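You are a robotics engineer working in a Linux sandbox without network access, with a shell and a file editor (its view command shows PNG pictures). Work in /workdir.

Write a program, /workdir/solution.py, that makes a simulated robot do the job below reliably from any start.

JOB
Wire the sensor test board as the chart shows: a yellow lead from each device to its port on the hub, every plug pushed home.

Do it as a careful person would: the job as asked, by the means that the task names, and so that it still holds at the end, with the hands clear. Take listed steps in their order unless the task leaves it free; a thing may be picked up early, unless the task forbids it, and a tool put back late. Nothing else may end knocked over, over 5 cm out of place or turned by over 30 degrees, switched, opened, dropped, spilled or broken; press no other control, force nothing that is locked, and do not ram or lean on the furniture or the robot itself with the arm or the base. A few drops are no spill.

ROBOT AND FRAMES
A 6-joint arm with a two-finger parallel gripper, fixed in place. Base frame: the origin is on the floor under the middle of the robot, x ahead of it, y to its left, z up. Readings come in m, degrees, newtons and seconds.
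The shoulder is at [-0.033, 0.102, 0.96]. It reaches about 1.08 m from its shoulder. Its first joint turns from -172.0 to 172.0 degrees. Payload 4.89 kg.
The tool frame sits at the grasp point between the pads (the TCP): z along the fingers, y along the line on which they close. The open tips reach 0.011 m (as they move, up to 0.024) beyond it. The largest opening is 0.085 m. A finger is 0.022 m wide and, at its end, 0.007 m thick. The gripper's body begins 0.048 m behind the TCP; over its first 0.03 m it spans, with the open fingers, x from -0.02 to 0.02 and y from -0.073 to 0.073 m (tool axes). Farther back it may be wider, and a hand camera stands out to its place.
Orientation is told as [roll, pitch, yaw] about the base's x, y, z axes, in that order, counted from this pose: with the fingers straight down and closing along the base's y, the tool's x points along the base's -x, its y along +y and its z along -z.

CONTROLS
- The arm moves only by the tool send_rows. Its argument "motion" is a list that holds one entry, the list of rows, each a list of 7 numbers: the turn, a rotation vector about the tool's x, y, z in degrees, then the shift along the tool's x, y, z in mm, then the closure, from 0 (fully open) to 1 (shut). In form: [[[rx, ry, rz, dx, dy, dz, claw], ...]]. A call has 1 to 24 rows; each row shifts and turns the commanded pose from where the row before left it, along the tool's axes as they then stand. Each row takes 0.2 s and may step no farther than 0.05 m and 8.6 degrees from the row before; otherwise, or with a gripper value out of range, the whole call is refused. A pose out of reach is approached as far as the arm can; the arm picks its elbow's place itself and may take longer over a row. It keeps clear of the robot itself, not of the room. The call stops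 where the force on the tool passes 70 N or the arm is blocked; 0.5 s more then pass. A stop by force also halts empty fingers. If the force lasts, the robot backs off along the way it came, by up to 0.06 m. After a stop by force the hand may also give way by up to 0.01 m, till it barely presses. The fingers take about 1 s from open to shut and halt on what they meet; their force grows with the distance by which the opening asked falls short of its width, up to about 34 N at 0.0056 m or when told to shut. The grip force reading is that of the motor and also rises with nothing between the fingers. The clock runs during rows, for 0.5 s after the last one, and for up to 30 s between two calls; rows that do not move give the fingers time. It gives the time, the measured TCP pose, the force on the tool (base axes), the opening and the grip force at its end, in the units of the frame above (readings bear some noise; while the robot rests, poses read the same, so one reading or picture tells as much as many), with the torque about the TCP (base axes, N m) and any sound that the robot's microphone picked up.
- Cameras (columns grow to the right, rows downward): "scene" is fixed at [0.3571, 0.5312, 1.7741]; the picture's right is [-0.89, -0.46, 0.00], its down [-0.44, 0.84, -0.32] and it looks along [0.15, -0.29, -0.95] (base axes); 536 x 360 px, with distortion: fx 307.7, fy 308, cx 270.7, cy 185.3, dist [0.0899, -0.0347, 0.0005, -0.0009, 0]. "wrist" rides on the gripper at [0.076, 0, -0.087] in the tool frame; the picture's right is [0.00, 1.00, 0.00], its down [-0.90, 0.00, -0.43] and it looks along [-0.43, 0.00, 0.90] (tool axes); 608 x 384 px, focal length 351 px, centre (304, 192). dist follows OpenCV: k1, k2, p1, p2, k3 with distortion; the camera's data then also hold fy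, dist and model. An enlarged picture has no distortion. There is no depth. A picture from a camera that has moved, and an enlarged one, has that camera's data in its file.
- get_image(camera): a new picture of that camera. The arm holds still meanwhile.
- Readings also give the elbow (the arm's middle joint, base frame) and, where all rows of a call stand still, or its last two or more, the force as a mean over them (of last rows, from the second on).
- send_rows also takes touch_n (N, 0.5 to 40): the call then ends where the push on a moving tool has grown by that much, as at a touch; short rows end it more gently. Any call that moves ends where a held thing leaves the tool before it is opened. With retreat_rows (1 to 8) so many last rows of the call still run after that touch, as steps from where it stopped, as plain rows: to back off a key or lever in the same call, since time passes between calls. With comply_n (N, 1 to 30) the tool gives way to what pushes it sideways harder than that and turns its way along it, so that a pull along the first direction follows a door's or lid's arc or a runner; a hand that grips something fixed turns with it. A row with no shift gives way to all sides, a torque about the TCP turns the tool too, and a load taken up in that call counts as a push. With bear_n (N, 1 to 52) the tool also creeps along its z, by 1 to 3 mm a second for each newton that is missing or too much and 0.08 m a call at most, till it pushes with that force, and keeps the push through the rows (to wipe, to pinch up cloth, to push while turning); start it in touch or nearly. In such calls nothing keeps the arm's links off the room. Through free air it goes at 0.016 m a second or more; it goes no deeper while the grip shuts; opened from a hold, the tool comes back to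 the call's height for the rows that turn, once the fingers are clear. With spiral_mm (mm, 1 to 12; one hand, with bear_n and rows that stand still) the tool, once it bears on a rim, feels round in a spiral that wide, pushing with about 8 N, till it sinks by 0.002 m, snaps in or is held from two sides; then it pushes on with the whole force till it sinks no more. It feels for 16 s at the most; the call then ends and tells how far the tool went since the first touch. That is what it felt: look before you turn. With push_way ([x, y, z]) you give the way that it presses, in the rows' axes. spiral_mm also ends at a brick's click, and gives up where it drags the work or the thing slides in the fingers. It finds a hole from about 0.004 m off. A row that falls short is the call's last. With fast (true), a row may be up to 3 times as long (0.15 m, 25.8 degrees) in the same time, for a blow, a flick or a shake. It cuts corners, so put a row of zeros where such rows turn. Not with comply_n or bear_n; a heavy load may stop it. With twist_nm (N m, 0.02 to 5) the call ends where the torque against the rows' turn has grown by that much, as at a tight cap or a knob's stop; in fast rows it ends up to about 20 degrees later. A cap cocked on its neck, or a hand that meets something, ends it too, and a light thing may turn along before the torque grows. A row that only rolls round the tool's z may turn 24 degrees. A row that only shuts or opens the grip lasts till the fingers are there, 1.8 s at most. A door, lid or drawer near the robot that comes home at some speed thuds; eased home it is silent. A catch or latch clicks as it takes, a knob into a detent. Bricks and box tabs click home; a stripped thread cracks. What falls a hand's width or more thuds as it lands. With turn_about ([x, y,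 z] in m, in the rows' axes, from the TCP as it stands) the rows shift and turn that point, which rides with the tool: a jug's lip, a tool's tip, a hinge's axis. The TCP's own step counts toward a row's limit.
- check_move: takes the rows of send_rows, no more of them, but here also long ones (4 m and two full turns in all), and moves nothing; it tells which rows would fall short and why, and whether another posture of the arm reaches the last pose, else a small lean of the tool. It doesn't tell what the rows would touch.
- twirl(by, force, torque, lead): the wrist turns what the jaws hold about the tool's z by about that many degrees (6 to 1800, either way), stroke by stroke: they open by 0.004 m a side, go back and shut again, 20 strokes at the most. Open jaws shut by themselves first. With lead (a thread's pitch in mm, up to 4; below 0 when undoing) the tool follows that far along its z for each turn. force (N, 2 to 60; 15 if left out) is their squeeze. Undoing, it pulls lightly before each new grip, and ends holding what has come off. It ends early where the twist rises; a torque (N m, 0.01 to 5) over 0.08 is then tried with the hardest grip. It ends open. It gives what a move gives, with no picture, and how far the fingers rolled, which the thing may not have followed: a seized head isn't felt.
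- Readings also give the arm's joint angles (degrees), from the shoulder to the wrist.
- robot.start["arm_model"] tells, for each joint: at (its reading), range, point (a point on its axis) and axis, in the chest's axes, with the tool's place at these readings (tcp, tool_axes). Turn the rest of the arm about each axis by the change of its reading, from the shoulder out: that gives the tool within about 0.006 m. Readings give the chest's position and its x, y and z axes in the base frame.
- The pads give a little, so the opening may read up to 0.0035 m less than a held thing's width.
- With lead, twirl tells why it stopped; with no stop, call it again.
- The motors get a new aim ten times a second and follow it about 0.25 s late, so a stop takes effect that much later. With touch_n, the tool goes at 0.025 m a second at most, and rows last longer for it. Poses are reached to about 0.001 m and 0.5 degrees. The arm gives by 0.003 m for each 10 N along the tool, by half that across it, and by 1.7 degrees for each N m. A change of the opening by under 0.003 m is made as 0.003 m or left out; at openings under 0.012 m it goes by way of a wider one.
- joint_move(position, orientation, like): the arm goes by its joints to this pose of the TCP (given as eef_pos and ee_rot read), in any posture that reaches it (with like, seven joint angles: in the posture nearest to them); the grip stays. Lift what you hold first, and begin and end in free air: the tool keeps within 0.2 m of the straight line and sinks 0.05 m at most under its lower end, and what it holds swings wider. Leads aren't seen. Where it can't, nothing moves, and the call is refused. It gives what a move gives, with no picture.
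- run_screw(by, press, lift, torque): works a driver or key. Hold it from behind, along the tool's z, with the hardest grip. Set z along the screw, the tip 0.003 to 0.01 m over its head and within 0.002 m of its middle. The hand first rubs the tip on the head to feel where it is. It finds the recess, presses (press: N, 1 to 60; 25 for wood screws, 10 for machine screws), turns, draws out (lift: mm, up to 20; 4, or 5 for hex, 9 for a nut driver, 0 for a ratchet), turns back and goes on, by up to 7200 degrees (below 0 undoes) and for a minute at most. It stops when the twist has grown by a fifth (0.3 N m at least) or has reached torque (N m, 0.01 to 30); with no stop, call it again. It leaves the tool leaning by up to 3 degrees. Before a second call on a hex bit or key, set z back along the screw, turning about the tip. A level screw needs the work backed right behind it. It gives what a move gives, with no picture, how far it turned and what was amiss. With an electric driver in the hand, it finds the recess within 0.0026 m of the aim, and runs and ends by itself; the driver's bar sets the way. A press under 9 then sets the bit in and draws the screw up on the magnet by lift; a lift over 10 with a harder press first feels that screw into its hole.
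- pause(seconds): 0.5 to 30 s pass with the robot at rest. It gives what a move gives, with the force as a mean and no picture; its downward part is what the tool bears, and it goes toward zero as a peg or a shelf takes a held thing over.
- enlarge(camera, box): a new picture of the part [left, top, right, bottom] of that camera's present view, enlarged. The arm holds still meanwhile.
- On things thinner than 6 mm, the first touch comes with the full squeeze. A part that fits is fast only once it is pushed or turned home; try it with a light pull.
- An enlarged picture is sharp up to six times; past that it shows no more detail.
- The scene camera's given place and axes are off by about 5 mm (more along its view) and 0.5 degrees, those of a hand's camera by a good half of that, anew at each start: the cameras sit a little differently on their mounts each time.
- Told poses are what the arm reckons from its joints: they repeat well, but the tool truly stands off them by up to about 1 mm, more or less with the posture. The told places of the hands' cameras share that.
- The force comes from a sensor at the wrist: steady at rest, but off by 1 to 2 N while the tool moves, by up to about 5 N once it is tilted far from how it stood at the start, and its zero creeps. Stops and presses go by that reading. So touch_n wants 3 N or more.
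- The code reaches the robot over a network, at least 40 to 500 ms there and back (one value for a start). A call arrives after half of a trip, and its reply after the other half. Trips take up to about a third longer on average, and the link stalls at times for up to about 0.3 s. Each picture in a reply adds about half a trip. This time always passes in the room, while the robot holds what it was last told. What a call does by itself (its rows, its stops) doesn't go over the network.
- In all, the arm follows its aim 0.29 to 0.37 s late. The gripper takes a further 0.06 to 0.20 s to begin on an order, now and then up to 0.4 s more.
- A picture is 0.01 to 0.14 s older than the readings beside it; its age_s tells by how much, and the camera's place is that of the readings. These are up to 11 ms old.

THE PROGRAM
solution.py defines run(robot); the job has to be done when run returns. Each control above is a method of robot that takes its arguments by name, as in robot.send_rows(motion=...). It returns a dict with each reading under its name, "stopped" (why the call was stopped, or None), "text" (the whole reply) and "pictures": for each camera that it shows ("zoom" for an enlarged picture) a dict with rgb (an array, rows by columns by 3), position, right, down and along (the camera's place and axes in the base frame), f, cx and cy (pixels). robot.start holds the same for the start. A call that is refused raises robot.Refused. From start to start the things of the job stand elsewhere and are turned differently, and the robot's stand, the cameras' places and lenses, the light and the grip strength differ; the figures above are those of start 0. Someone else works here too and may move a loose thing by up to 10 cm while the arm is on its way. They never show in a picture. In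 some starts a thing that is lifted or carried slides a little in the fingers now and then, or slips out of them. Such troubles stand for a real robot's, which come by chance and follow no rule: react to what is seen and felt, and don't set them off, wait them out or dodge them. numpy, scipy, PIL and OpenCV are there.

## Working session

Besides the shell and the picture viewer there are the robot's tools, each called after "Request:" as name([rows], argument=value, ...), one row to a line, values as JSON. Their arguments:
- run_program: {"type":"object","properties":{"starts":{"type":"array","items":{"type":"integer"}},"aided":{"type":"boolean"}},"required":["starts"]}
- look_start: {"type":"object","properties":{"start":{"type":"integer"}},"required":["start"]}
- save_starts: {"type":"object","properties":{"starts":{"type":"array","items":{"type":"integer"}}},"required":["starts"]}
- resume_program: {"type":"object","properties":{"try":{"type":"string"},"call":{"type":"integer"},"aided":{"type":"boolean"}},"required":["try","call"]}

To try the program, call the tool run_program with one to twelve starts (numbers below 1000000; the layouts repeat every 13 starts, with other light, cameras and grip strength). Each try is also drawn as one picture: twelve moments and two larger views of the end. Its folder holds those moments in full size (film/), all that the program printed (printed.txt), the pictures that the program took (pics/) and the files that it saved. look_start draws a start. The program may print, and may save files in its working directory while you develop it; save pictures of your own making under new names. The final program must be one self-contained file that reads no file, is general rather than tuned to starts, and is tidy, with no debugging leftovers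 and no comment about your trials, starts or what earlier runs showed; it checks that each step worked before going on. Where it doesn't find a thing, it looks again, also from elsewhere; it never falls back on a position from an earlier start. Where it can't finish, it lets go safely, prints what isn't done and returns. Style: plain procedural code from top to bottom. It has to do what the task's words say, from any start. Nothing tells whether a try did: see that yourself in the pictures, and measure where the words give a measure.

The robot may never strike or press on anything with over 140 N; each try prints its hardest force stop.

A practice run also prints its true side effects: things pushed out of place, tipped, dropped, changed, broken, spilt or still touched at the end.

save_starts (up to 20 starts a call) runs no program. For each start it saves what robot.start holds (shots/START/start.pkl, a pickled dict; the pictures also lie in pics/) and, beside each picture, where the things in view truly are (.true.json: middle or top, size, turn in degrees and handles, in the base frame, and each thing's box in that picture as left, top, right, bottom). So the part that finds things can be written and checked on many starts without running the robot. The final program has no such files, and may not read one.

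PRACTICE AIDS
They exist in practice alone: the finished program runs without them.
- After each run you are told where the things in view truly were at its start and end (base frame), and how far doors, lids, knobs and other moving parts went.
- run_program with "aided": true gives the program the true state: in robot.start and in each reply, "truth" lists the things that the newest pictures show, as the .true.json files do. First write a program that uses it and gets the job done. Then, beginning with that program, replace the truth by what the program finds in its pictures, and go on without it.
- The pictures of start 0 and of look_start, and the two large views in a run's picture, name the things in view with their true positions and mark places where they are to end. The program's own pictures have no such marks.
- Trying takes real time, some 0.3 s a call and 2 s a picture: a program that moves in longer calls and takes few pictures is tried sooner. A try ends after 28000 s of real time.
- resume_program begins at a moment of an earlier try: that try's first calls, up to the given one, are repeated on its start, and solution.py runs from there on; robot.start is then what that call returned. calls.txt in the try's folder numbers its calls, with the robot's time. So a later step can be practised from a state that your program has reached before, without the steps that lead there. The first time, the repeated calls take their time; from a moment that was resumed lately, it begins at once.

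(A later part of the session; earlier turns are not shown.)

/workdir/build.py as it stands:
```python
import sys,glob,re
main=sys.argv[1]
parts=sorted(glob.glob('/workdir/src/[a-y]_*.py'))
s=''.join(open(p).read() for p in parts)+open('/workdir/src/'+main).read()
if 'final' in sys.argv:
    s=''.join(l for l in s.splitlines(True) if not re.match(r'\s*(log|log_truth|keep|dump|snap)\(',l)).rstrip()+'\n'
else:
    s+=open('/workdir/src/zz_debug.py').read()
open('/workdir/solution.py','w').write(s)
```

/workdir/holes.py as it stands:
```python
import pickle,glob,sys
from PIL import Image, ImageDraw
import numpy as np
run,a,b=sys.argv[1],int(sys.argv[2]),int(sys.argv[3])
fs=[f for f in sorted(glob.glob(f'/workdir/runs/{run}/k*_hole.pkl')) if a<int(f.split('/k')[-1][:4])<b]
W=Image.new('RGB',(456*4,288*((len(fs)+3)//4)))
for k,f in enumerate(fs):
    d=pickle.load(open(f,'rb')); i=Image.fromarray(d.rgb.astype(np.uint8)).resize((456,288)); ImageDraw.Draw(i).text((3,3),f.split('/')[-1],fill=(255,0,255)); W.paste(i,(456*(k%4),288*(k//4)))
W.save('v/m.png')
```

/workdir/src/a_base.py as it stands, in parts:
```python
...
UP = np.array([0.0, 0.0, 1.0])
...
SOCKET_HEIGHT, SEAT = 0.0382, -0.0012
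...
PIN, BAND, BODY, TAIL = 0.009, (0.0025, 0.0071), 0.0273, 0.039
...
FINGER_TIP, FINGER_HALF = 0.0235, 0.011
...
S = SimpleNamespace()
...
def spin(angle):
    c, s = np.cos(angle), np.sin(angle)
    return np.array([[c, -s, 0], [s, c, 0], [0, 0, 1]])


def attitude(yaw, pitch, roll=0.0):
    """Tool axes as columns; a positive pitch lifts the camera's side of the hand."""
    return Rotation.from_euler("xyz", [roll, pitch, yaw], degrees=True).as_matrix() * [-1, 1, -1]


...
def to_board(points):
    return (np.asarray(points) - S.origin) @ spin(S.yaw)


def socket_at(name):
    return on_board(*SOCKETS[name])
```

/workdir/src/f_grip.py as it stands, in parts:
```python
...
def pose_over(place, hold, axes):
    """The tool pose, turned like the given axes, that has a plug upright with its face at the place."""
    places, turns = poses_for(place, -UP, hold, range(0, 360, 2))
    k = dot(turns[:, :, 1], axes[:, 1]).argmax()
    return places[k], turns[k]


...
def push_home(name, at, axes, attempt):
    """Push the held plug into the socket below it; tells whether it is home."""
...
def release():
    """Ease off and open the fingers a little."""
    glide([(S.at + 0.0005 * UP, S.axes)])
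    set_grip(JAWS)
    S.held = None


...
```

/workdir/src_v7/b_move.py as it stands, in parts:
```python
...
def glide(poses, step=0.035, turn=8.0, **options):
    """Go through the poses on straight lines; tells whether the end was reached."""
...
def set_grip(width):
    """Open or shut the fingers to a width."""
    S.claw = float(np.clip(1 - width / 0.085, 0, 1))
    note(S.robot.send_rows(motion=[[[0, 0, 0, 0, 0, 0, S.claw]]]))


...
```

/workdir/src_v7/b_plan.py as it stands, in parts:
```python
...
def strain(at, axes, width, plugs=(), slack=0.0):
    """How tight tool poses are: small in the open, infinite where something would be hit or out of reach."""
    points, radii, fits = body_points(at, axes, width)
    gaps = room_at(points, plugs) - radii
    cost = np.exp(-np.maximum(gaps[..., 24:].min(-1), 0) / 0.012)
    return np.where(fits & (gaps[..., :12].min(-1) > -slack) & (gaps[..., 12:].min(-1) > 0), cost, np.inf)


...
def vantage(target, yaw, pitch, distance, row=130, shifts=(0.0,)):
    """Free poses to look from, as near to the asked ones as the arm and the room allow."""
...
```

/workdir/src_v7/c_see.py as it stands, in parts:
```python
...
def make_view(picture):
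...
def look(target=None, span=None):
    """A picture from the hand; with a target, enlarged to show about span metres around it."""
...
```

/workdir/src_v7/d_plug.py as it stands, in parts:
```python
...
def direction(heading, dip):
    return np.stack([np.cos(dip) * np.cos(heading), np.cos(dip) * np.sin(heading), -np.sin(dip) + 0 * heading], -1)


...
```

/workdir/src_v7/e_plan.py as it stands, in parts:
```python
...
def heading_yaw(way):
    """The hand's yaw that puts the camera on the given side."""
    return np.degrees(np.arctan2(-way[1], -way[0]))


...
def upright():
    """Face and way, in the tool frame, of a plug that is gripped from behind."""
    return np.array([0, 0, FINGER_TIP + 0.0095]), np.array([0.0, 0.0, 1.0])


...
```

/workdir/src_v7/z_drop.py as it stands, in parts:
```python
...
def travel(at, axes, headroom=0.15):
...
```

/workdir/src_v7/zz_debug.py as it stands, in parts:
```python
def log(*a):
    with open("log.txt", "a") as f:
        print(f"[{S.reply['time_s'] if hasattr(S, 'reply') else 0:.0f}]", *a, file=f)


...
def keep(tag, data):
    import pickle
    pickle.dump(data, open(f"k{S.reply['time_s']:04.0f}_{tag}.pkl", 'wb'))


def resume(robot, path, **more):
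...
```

View /workdir/v/m.png

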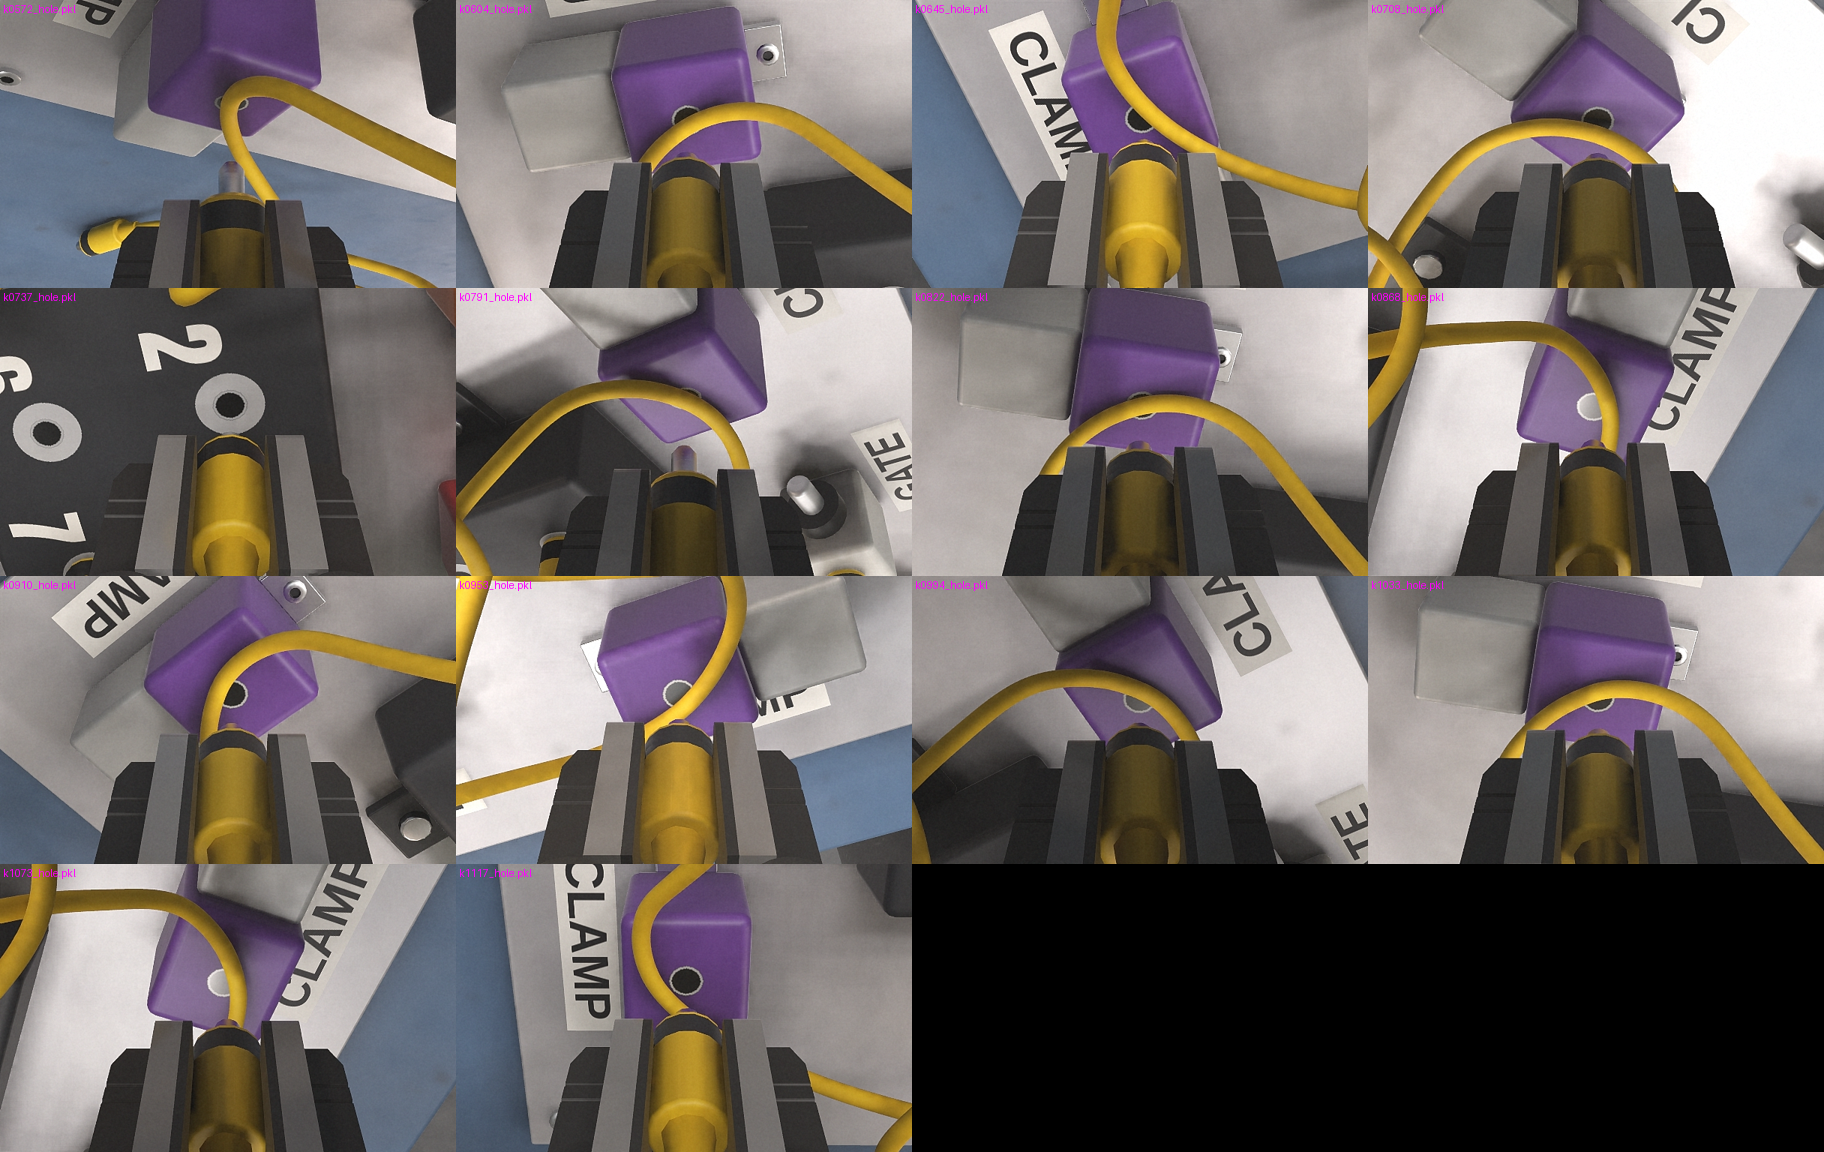

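```bash
cd /workdir && cat > struggle.py <<'E'
import glob,re,sys
tot=0
for f in sorted(glob.glob('runs/0[34]*/log.txt')):
    run=int(f.split('/')[1][:3])
    if run<int(sys.argv[1]) or run>47 and run<52: continue
    L=open(f).read().splitlines()
    if not any('SEATED' in l for l in L): continue
    tot+=1
    seq=[];cur=None
    for l in L:
        m=re.match(r'\[(\d+)\] insert (.+?) [\d.]+ \[',l)
        if m:
            if cur and cur['name']==m[2] and not cur['done']: cur['n']+=1
            else:
                cur=dict(name=m[2],t=int(m[1]),n=1,done=None); seq.append(cur)
        m=re.match(r'\[(\d+)\] stroke (\d+) ([-\d.]+) snap',l)
        if m and cur: cur['done']=float(m[3])
        if 'TROUBLE' in l and cur and not cur['done']: cur['done']='T'
    bad=[(c['name'],c['t'],c['n'],c['done']) for c in seq if c['n']>=3]
    if bad: print(f.split('/')[1],bad)
print(tot)
E
python3 struggle.py 33
```

```text
034_start408 [('CLAMP', 704, 5, 4.7)]
045_start8013 [('NEST B', 370, 3, 5.3)]
045_start8027 [('NEST B', 448, 4, 4.9)]
046_start8018 [('7', 468, 8, 1.8), ('3', 999, 3, 4.9)]
046_start8040 [('CLAMP', 569, 4, 5.1), ('CLAMP', 785, 9, 4.5)]
046_start8056 [('GATE', 319, 4, 4.5)]
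046_start8066 [('NEST B', 451, 3, 5.4)]
38
```

```bash
cd /workdir && python3 holes.py 046_start8018 465 720
```

```text
(no output)
```

View /workdir/v/m.png

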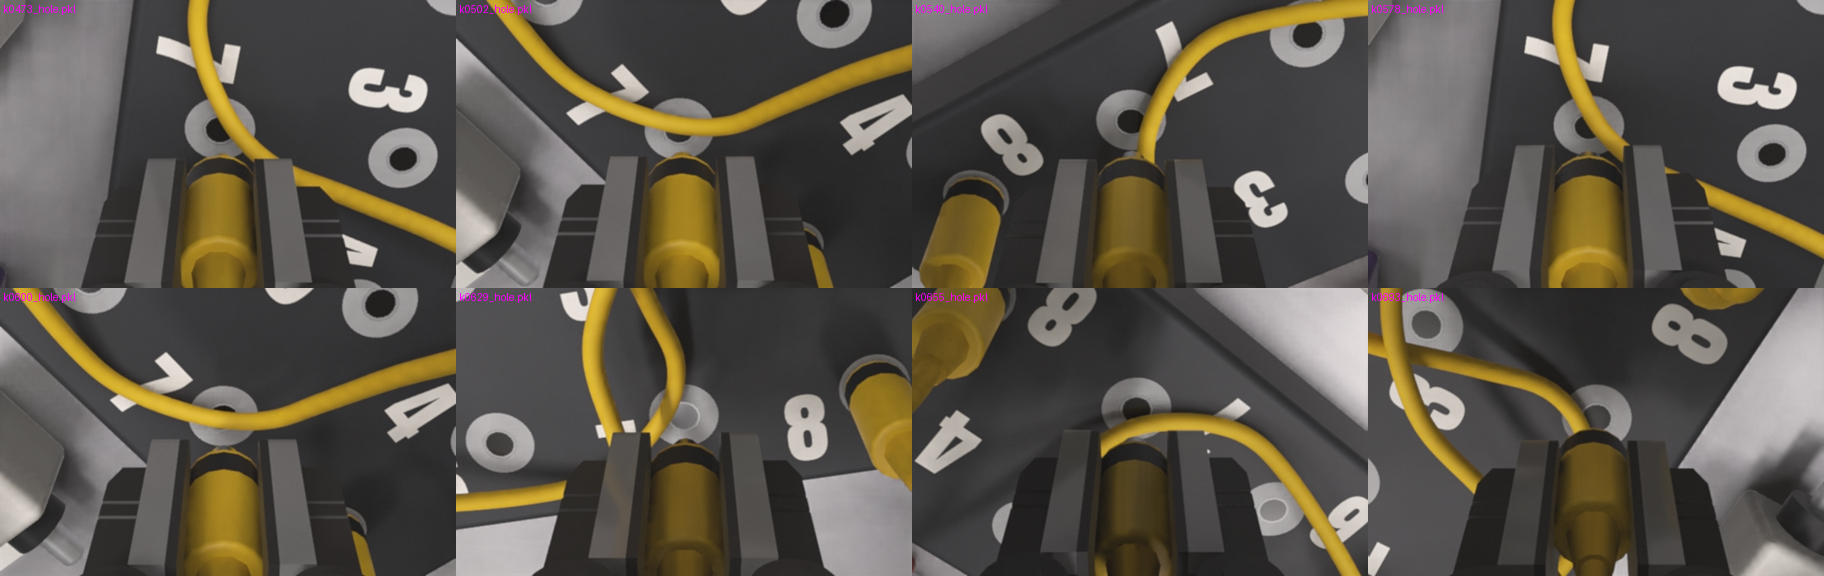

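```bash
cd /workdir && awk '$2>462 && $2<480' runs/046_start8018/calls.txt | tr '\n' ';'; ls runs/046_start8018/S*; awk '$2>778 && $2<798' runs/046_start8040/calls.txt | tr '\n' ';'; ls runs/046_start8040/S*; grep -n "def sweep" -A16 src/f_grip.py; grep -n "def plug_in" -A32 src/f_grip.py
```

```text
254 462.3 s send_rows;255 464.6 s send_rows;256 466.1 s send_rows;257 468.0 s send_rows;258 471.0 s send_rows;259 471.0 s enlarge;260 472.9 s send_rows;261 473.0 s enlarge;262 474.4 s send_rows;263 476.8 s send_rows;264 479.0 s send_rows;runs/046_start8018/S0035.pkl
runs/046_start8018/S0157.pkl
runs/046_start8018/S0280.pkl
runs/046_start8018/S0418.pkl
runs/046_start8018/S0813.pkl
runs/046_start8018/S0945.pkl
runs/046_start8018/S1180.pkl
runs/046_start8018/Send.pkl
431 779.0 s send_rows;432 779.1 s enlarge;433 780.8 s send_rows;434 780.9 s enlarge;435 782.5 s send_rows;436 783.8 s send_rows;437 785.2 s send_rows;438 788.6 s send_rows;439 788.7 s enlarge;440 790.7 s send_rows;441 790.8 s enlarge;442 792.3 s send_rows;443 794.5 s send_rows;444 796.6 s send_rows;runs/046_start8040/S0035.pkl
runs/046_start8040/S0158.pkl
runs/046_start8040/S0277.pkl
runs/046_start8040/S0390.pkl
runs/046_start8040/S0530.pkl
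runs/046_start8040/S1169.pkl
runs/046_start8040/S1338.pkl
runs/046_start8040/Send.pkl
91:def sweep(at, axes, attempt):
92-    """Circle the pin just over its socket, to shed the cords under the plug and push away those near the hole."""
93-    middle = at + (PIN + 0.002) * UP
94-    angles = 2.4 * attempt + (-1) ** attempt * np.radians(np.arange(0, 451, 30))
95-    for radius in (0.012, 0.009, 0.006):
96-        circle = middle + radius * direction(angles, 0)
97-        if np.isfinite(strain(circle, np.array([axes] * len(circle)), 0.016)).all():
98-            glide([(circle[0] + 0.007 * UP, axes)], step=0.008)
99-            glide([(circle[0] - 0.005 * UP, axes)], step=0.0015, touch_n=4)
100-            rise = (S.at[2] + 0.002 - middle[2]) * UP
101-            glide([(place + rise, axes) for place in (circle[0], *circle, middle)], step=0.007)
102-            log("NOTE swept", radius, np.round(rise[2] * 1000, 1))
103-            return
104-
105-
106-def feel_length(height):
107-    """The pin stood beside the hole with the tool this far above its aim: that tells how far the plug sticks out."""
233:def plug_in(name, toward):
234-    """Push the held plug home and open the fingers; each further try has the hand turned another way."""
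235-    tried = []
236-    for attempt in range(9):
237-        places, turns, cost = insertions(S.held, name, toward)
238-        cost += sum(np.clip(turns[:, :, 1] @ closing - 0.7, 0, 1) * 4 for closing in tried)
239-        if not np.isfinite(cost.min()):
240-            raise Trouble("the plug cannot be brought to its socket as it is held")
241-        at, axes = places[cost.argmin()], turns[cost.argmin()]
242-        log("insert", name, round(cost.min(), 2), np.round(angles_of(axes, at)))
243-        travel(at + HOVER * UP, axes, headroom=0.12)
244-        measure_hold(attempt > 0)
245-        at, axes = pose_over(socket_at(name) + SEAT * UP, S.held, axes)
246-        glide([(at + 0.028 * UP, axes), (at + 0.025 * UP, axes)], step=0.016)
247-        if S.halt or not holding():
248-            raise Trouble("the plug did not get to its socket")
249-        at, axes = pose_over(see_socket(name) + SEAT * UP, S.held, axes)
250-        if attempt:
251-            sweep(at, axes, attempt)
252-            keep("swept", look(socket_at(name) + 0.01 * UP, 0.1))
253-        if push_home(name, at, axes, attempt):
254-            S.seated.append(name)
255-            release()
256-            return
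257-        snap("failed")
258-        tried.append(axes[:, 1])
259-        glide([(S.at + 0.02 * UP, S.axes)], step=0.005)
260-    raise Trouble("the plug did not go home")
261-
262-
263-def pull_out(name):
264-    """With the fingers open round a seated plug or just above it: grip it from behind and pull it out."""
265-    grip_from_behind(name)
```

```bash
cd /workdir && cat > src/z_push.py <<'E'


def run(robot):
    from PIL import Image
    resume(robot, '046_start8018/S0418.pkl', claw=1.0, held=upright())
    name = 7
    log(S.seated)
    at, axes = pose_over(socket_at(name) + SEAT * UP, S.held, S.axes)
    middle = at + (PIN + 0.003) * UP
    def pic(tag):
        glide([(at + 0.03 * UP, axes)], step=0.01)
        v = look(socket_at(name) + 0.01 * UP, 0.16)
        keep("hole", v)
    pic(0)
    for heading in (0, 180, 45, 225, 315, 135, 90, 270):
        d = spin(S.yaw) @ direction(np.radians(heading), 0)
        line = middle + np.arange(-0.012, 0.05, 0.002)[:, None] * d
        ok = np.isfinite(strain(line, np.array([axes] * len(line)), 0.016))
        n = len(ok) if ok.all() else ok.argmin()
        log("push", heading, n * 2 - 14)
        if n < 8:
            continue
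        glide([(line[0] + 0.018 * UP, axes), (line[0], axes)], step=0.006)
        glide([(line[n - 1], axes)], step=0.004, touch_n=4)
        log(S.reply["contact_force"], np.round(to_board(S.at), 3))
        glide([(S.at + 0.018 * UP, axes)], step=0.006)
        pic(1)
E
python3 build.py z_push.py
```

```text
(no output)
```

Request:
resume_program(try="046_start8018", call=261)

```text
start 8018: the program ran to its end; ended at 546 s after 42 calls; force stops 0; side effects: tb lead5 a is still touched; picture: runs/052_start8018/film.png
truly, at the start (base frame, m): yellow lead middle [0.447, 0.63, 0.743]; yellow plug middle [0.462, 0.53, 0.747], turned 28.0 degrees; yellow plug middle [0.499, 0.543, 0.747], turned -168.0 degrees; yellow lead middle [0.639, 0.656, 0.743]; yellow plug middle [0.594, 0.564, 0.747], turned -8.0 degrees; yellow plug middle [0.632, 0.554, 0.747], turned 156.0 degrees; yellow lead middle [0.783, 0.503, 0.743]; yellow plug middle [0.811, 0.405, 0.747], turned 38.0 degrees; yellow plug middle [0.847, 0.424, 0.747], turned -166.0 degrees; yellow lead middle [0.756, 0.635, 0.743]; yellow plug middle [0.781, 0.536, 0.747], turned 32.0 degrees; yellow plug middle [0.819, 0.555, 0.747], turned -164.0 degrees; yellow lead middle [0.559, -0.129, 0.743]; yellow plug middle [0.538, -0.029, 0.747], turned 9.0 degrees; yellow plug middle [0.578, -0.029, 0.747], turned 167.0 degrees; yellow lead middle [0.661, -0.072, 0.743]
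truly, at the end (base frame, m): yellow lead middle [0.621, 0.269, 0.81]; yellow plug middle [0.695, 0.215, 0.792], turned -113.0 degrees; yellow plug middle [0.627, 0.326, 0.792], turned -70.0 degrees; yellow lead middle [0.639, 0.352, 0.805]; yellow plug middle [0.583, 0.326, 0.792], turned -110.0 degrees; yellow plug middle [0.695, 0.305, 0.792], turned 98.0 degrees; yellow lead middle [0.783, 0.503, 0.743]; yellow plug middle [0.811, 0.405, 0.747], turned 38.0 degrees; yellow plug middle [0.847, 0.424, 0.747], turned -166.0 degrees; yellow lead middle [0.756, 0.635, 0.743]; yellow plug middle [0.781, 0.536, 0.747], turned 32.0 degrees; yellow plug middle [0.819, 0.555, 0.747], turned -164.0 degrees; yellow lead middle [0.537, 0.177, 0.812]; yellow plug middle [0.515, 0.26, 0.792], turned 2.0 degrees; yellow plug middle [0.583, 0.194, 0.792], turned -68.0 degrees; yellow lead middle [0.57, 0.139, 0.802]
```

```bash
cd /workdir && cat runs/052_start8018/log.txt; python3 holes.py 052_start8018 0 2000
```

```text
[473] [1, 'BELT', 8, 'GATE', 5, 'NEST B']
[474] push 0 48
[480] [-0.7, 0.3, 0.0] [ 0.025 -0.023  0.043]
[483] push 180 48
[489] [0.6, 0.4, 0.0] [-0.071 -0.023  0.044]
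[492] push 45 48
[498] [0.0, 0.1, -0.1] [0.013 0.01  0.044]
[501] push 225 48
[507] [0.2, 0.5, 0.2] [-0.057 -0.056  0.044]
[511] push 315 48
[516] [-0.7, 0.8, 0.2] [ 0.012 -0.057  0.044]
[520] push 135 48
[525] [0.1, -0.3, -0.4] [-0.056  0.012  0.044]
[529] push 90 48
[535] [0.4, -0.3, 0.0] [-0.022  0.025  0.044]
[538] push 270 28
[543] [-0.1, 1.8, 0.5] [-0.022 -0.05   0.044]
```

View /workdir/v/m.png

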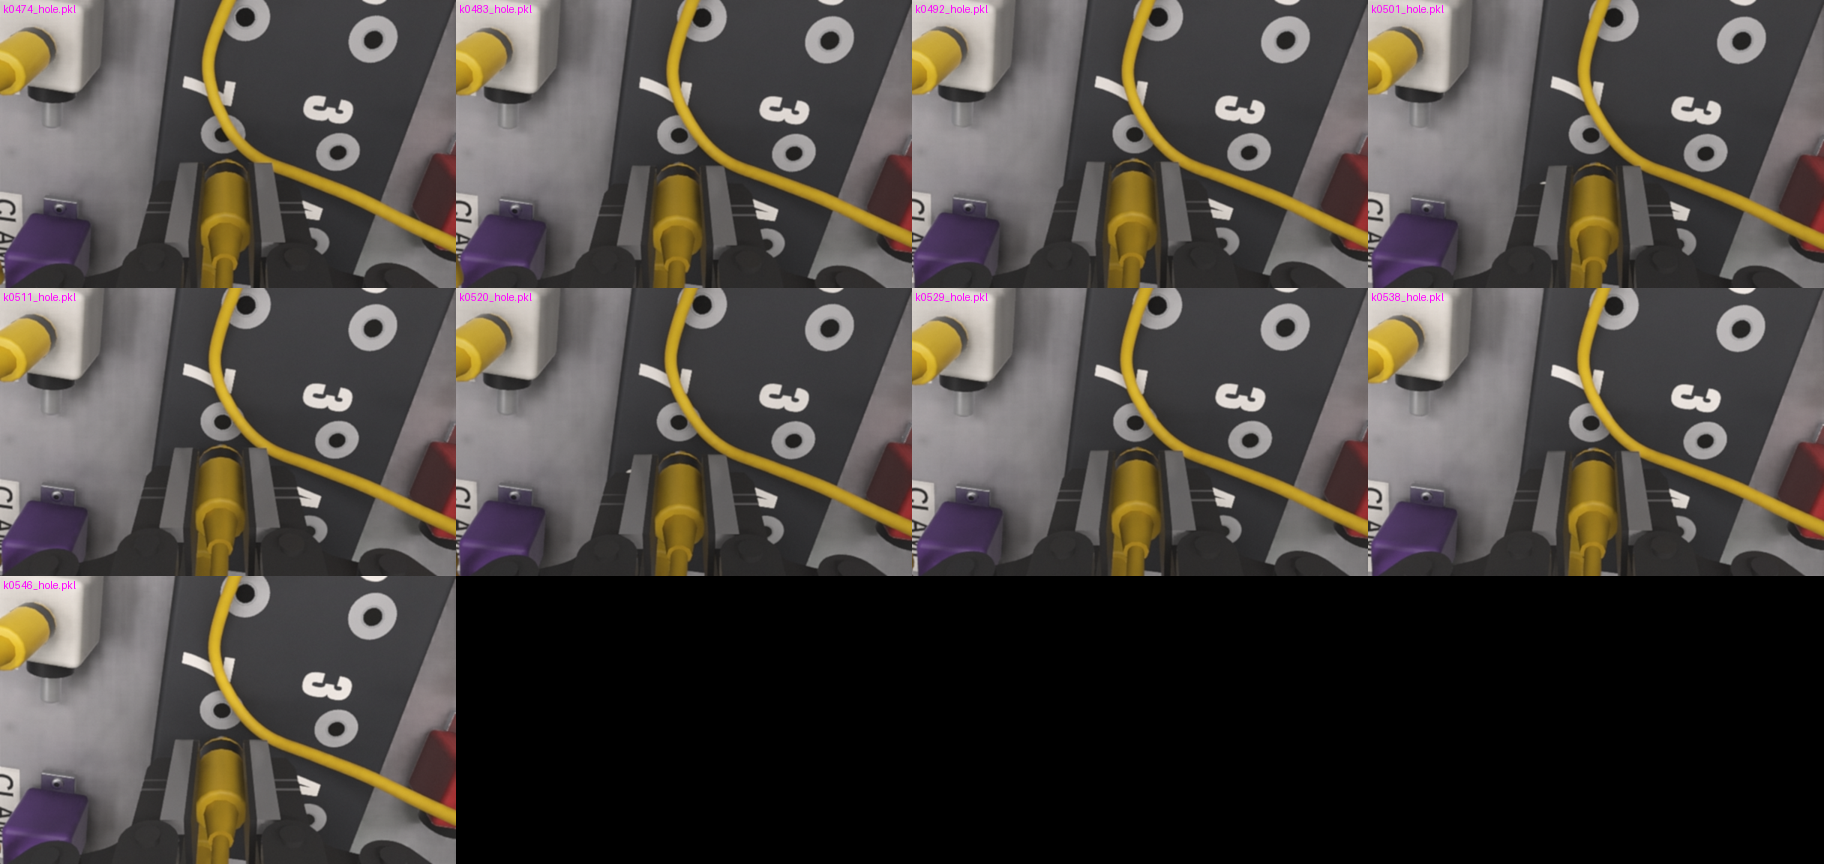

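```bash
cd /workdir && cat > src/z_push.py <<'E'


def true_z(name, tag):
    r = S.robot.enlarge(camera="wrist", box=[150, 100, 450, 384])
    keep("hole", make_view(r["pictures"]["zoom"]))
    ts = [t for t in r.get("truth") or [] if "plug" in str(t.get("name"))]
    log("TRUE", tag, [(np.round(t["centre"], 4).tolist(), t.get("tilt")) for t in ts if np.linalg.norm((np.array(t["centre"]) - socket_at(name))[:2]) < 0.06])


def run(robot):
    resume(robot, '046_start8018/S0418.pkl', claw=1.0, held=upright())
    name = 7
    at, axes = pose_over(socket_at(name) + SEAT * UP, S.held, S.axes)
    log(push_home(name, at, axes, 6))
    release()
    glide([(at + 0.06 * UP, axes)], step=0.01)
    true_z(name, "snapped")
    for heading in (180, 90, 270, 0):
        d = spin(S.yaw) @ direction(np.radians(heading), 0)
        yaw = min((heading_yaw(d) + k * 180 for k in range(-2, 3)), key=lambda y: abs(y + 40))
        axes = attitude(yaw, 0)
        low = socket_at(name) + (FINGER_TIP + 0.0005) * UP
        set_grip(0.02)
        glide([(low + 0.05 * UP, axes), (low - 0.01 * d + 0.012 * UP, axes)], step=0.01)
        glide([(low - 0.01 * d - 0.002 * UP, axes)], step=0.002, touch_n=4)
        h = S.at[2] - low[2]
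        log("down", heading, yaw, round(h * 1000, 1), S.reply["contact_force"])
        glide([(S.at + 0.0012 * UP, axes), (low + (h + 0.0012) * UP + 0.012 * d, axes)], step=0.003)
        log("pushed", S.reply["contact_force"])
        glide([(S.at + 0.012 * UP, axes), (low + 0.07 * UP, axes)], step=0.01)
        true_z(name, heading)
E
python3 build.py z_push.py
```

```text
(no output)
```

Request:
resume_program(try="046_start8018", call=261, aided=true)

```text
start 8018: the program ran to its end; ended at 539 s after 39 calls; force stops 0; side effects: none; picture: runs/053_start8018/film.png
truly, at the start (base frame, m): yellow lead middle [0.447, 0.63, 0.743]; yellow plug middle [0.462, 0.53, 0.747], turned 28.0 degrees; yellow plug middle [0.499, 0.543, 0.747], turned -168.0 degrees; yellow lead middle [0.639, 0.656, 0.743]; yellow plug middle [0.594, 0.564, 0.747], turned -8.0 degrees; yellow plug middle [0.632, 0.554, 0.747], turned 156.0 degrees; yellow lead middle [0.783, 0.503, 0.743]; yellow plug middle [0.811, 0.405, 0.747], turned 38.0 degrees; yellow plug middle [0.847, 0.424, 0.747], turned -166.0 degrees; yellow lead middle [0.756, 0.635, 0.743]; yellow plug middle [0.781, 0.536, 0.747], turned 32.0 degrees; yellow plug middle [0.819, 0.555, 0.747], turned -164.0 degrees; yellow lead middle [0.559, -0.129, 0.743]; yellow plug middle [0.538, -0.029, 0.747], turned 9.0 degrees; yellow plug middle [0.578, -0.029, 0.747], turned 167.0 degrees; yellow lead middle [0.661, -0.072, 0.743]
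truly, at the end (base frame, m): yellow lead middle [0.621, 0.27, 0.809]; yellow plug middle [0.695, 0.215, 0.792], turned -113.0 degrees; yellow plug middle [0.627, 0.326, 0.792], turned -70.0 degrees; yellow lead middle [0.639, 0.352, 0.805]; yellow plug middle [0.583, 0.326, 0.792], turned -110.0 degrees; yellow lead middle [0.783, 0.503, 0.743]; yellow plug middle [0.847, 0.424, 0.747], turned -166.0 degrees; yellow lead middle [0.756, 0.635, 0.743]; yellow plug middle [0.781, 0.536, 0.747], turned 32.0 degrees; yellow plug middle [0.819, 0.555, 0.747], turned -164.0 degrees; yellow lead middle [0.54, 0.177, 0.813]; yellow plug middle [0.515, 0.26, 0.792], turned 2.0 degrees; yellow plug middle [0.583, 0.194, 0.792], turned -68.0 degrees; yellow lead middle [0.572, 0.145, 0.785]; yellow plug middle [0.584, 0.239, 0.794], turned -77.0 degrees; yellow plug middle [0.66, 0.043, 0.747], turned 55.0 degrees
```

```bash
cd /workdir && cat runs/053_start8018/log.txt; python3 holes.py 053_start8018 0 2000
```

```text
[477] touch 1 [-0.7  0.4  4.5] 
[479] stroke 22 0.8 
[479] pushed [-0.6  0.4  3.7] NOSNAP
[482] NOTE caught [-8.   5.9]
[488] regrip 0.0081 [0.9, 0.4, 0.3]
[490] stroke 28 4.5 snap
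[490] SHOULDER snap 0.0523
[490] True
[494] TRUE snapped [([0.583, 0.194, 0.792], 1)]
[501] STOPPED stopped in row 5: the force on the tool changed by as much as was aske [-0.4, 0.5, 4.4]
[501] down 180 -0.11349621731057487 12.7 [-0.4, 0.5, 4.4]
[503] pushed [1.2, -1.6, 3.1]
[505] TRUE 180 [([0.583, 0.194, 0.792], 1)]
[512] STOPPED stopped in row 7: the force on the tool changed by as much as was aske [0.3, 0.0, 1.9]
[512] down 90 -90.11349621731057 3.6 [0.3, 0.0, 1.9]
[515] pushed [0.0, -0.3, 0.5]
[517] TRUE 90 [([0.583, 0.194, 0.792], 1)]
[522] STOPPED stopped in row 8: the force on the tool changed by as much as was aske [0.0, 0.0, 2.0]
[522] down 270 -90.11349621731057 3.5 [0.0, 0.0, 2.0]
[525] pushed [0.7, 1.2, 0.4]
[527] TRUE 270 [([0.583, 0.194, 0.792], 1)]
[534] STOPPED stopped in row 8: the force on the tool changed by as much as was aske [0.0, -0.2, 1.9]
[534] down 0 -0.11349621731056914 3.5 [0.0, -0.2, 1.9]
[537] pushed [-2.2, 0.2, 0.2]
[539] TRUE 0 [([0.583, 0.194, 0.792], 1)]
```

View /workdir/v/m.png

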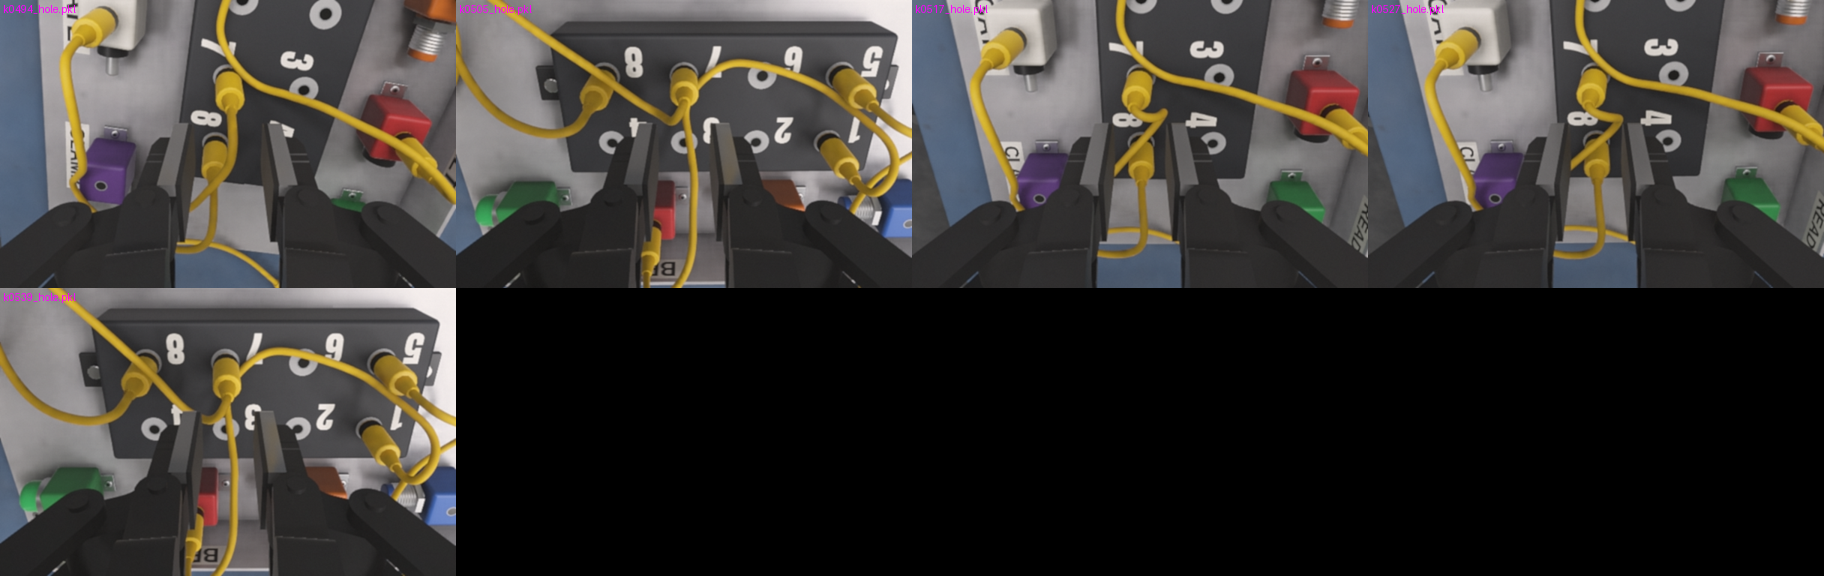

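```bash
cd /workdir && cat runs/053_start8018/calls.txt | tail -42 | tr '\n' ';'; cat > src/z_push.py <<'E'


def side_views(name):
    for yaw in (0, 60, -60, -120):
        try:
            travel(*vantage(socket_at(name) + 0.005 * UP, yaw, -30, 0.2, 100)[0])
            keep("hole", look(socket_at(name) + 0.008 * UP, 0.06))
        except Trouble as t:
            log(t)


def run(robot):
    resume(robot, '046_start8018/S0418.pkl', claw=0.694, held=None)
    S.seated.append(7)
    glide([(S.at + 0.05 * UP, S.axes)], step=0.01)
    side_views(7)
E
python3 build.py z_push.py
```

```text
259 471.0 s enlarge;260 472.9 s send_rows;261 473.0 s enlarge;262 474.4 s send_rows;263 476.8 s send_rows;264 479.0 s send_rows;265 480.3 s send_rows;266 481.6 s send_rows;267 482.5 s send_rows;268 483.4 s send_rows;269 484.7 s send_rows;270 486.2 s send_rows;271 487.8 s send_rows;272 490.5 s send_rows;273 491.5 s send_rows;274 492.8 s send_rows;275 494.3 s send_rows;276 494.4 s enlarge;277 495.5 s send_rows;278 499.1 s send_rows;279 500.6 s send_rows;280 503.1 s send_rows;281 505.3 s send_rows;282 505.3 s enlarge;283 506.3 s send_rows;284 510.2 s send_rows;285 512.2 s send_rows;286 514.7 s send_rows;287 517.0 s send_rows;288 517.1 s enlarge;289 518.1 s send_rows;290 520.2 s send_rows;291 522.3 s send_rows;292 524.8 s send_rows;293 527.1 s send_rows;294 527.2 s enlarge;295 528.2 s send_rows;296 532.1 s send_rows;297 534.2 s send_rows;298 536.7 s send_rows;299 539.0 s send_rows;300 539.1 s enlarge;
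```

Request:
resume_program(try="053_start8018", call=276)

```text
start 8018: the program ran to its end; ended at 512 s after 9 calls; force stops 0; side effects: none; picture: runs/054_start8018/film.png
truly, at the start (base frame, m): yellow lead middle [0.447, 0.63, 0.743]; yellow plug middle [0.462, 0.53, 0.747], turned 28.0 degrees; yellow plug middle [0.499, 0.543, 0.747], turned -168.0 degrees; yellow lead middle [0.639, 0.656, 0.743]; yellow plug middle [0.594, 0.564, 0.747], turned -8.0 degrees; yellow plug middle [0.632, 0.554, 0.747], turned 156.0 degrees; yellow lead middle [0.783, 0.503, 0.743]; yellow plug middle [0.811, 0.405, 0.747], turned 38.0 degrees; yellow plug middle [0.847, 0.424, 0.747], turned -166.0 degrees; yellow lead middle [0.756, 0.635, 0.743]; yellow plug middle [0.781, 0.536, 0.747], turned 32.0 degrees; yellow plug middle [0.819, 0.555, 0.747], turned -164.0 degrees; yellow lead middle [0.559, -0.129, 0.743]; yellow plug middle [0.538, -0.029, 0.747], turned 9.0 degrees; yellow plug middle [0.578, -0.029, 0.747], turned 167.0 degrees; yellow lead middle [0.661, -0.072, 0.743]
truly, at the end (base frame, m): yellow lead middle [0.62, 0.271, 0.809]; yellow plug middle [0.695, 0.215, 0.792], turned -113.0 degrees; yellow lead middle [0.639, 0.352, 0.805]; yellow plug middle [0.583, 0.326, 0.792], turned -110.0 degrees; yellow plug middle [0.847, 0.424, 0.747], turned -166.0 degrees; yellow lead middle [0.756, 0.635, 0.743]; yellow lead middle [0.537, 0.177, 0.812]; yellow plug middle [0.515, 0.26, 0.792], turned 2.0 degrees; yellow plug middle [0.583, 0.194, 0.792], turned -68.0 degrees; yellow lead middle [0.583, 0.131, 0.788]; yellow plug middle [0.584, 0.238, 0.792], turned -79.0 degrees; yellow plug middle [0.678, 0.023, 0.747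], turned 47.0 degrees; yellow lead middle [0.756, -0.102, 0.743]; yellow plug middle [0.728, -0.003, 0.747], turned 13.0 degrees; yellow plug middle [0.768, 0.0, 0.747], turned 171.0 degrees; wiring chart middle [0.91, 0.137, 0.873], turned -90.0 degrees
```

Request:
resume_program(try="053_start8018", call=300)

```text
start 8018: the program ran to its end; ended at 555 s after 9 calls; force stops 0; side effects: none; picture: runs/055_start8018/film.png
truly, at the start (base frame, m): yellow lead middle [0.447, 0.63, 0.743]; yellow plug middle [0.462, 0.53, 0.747], turned 28.0 degrees; yellow plug middle [0.499, 0.543, 0.747], turned -168.0 degrees; yellow lead middle [0.639, 0.656, 0.743]; yellow plug middle [0.594, 0.564, 0.747], turned -8.0 degrees; yellow plug middle [0.632, 0.554, 0.747], turned 156.0 degrees; yellow lead middle [0.783, 0.503, 0.743]; yellow plug middle [0.811, 0.405, 0.747], turned 38.0 degrees; yellow plug middle [0.847, 0.424, 0.747], turned -166.0 degrees; yellow lead middle [0.756, 0.635, 0.743]; yellow plug middle [0.781, 0.536, 0.747], turned 32.0 degrees; yellow plug middle [0.819, 0.555, 0.747], turned -164.0 degrees; yellow lead middle [0.559, -0.129, 0.743]; yellow plug middle [0.538, -0.029, 0.747], turned 9.0 degrees; yellow plug middle [0.578, -0.029, 0.747], turned 167.0 degrees; yellow lead middle [0.661, -0.072, 0.743]
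truly, at the end (base frame, m): yellow lead middle [0.621, 0.27, 0.809]; yellow plug middle [0.695, 0.215, 0.792], turned -113.0 degrees; yellow lead middle [0.639, 0.352, 0.805]; yellow plug middle [0.583, 0.326, 0.792], turned -110.0 degrees; yellow plug middle [0.847, 0.424, 0.747], turned -166.0 degrees; yellow lead middle [0.756, 0.635, 0.743]; yellow lead middle [0.54, 0.177, 0.813]; yellow plug middle [0.515, 0.26, 0.792], turned 2.0 degrees; yellow plug middle [0.583, 0.194, 0.792], turned -68.0 degrees; yellow lead middle [0.572, 0.145, 0.785]; yellow plug middle [0.584, 0.239, 0.794], turned -77.0 degrees; yellow plug middle [0.66, 0.043, 0.747], turned 55.0 degrees; yellow lead middle [0.756, -0.102, 0.743]; yellow plug middle [0.728, -0.003, 0.747], turned 13.0 degrees; yellow plug middle [0.768, 0.0, 0.747], turned 171.0 degrees; wiring chart middle [0.91, 0.137, 0.873], turned -90.0 degrees
```

```bash
cd /workdir && python3 holes.py 05[45]_start8018 0 2000
```

```text
(no output)
```

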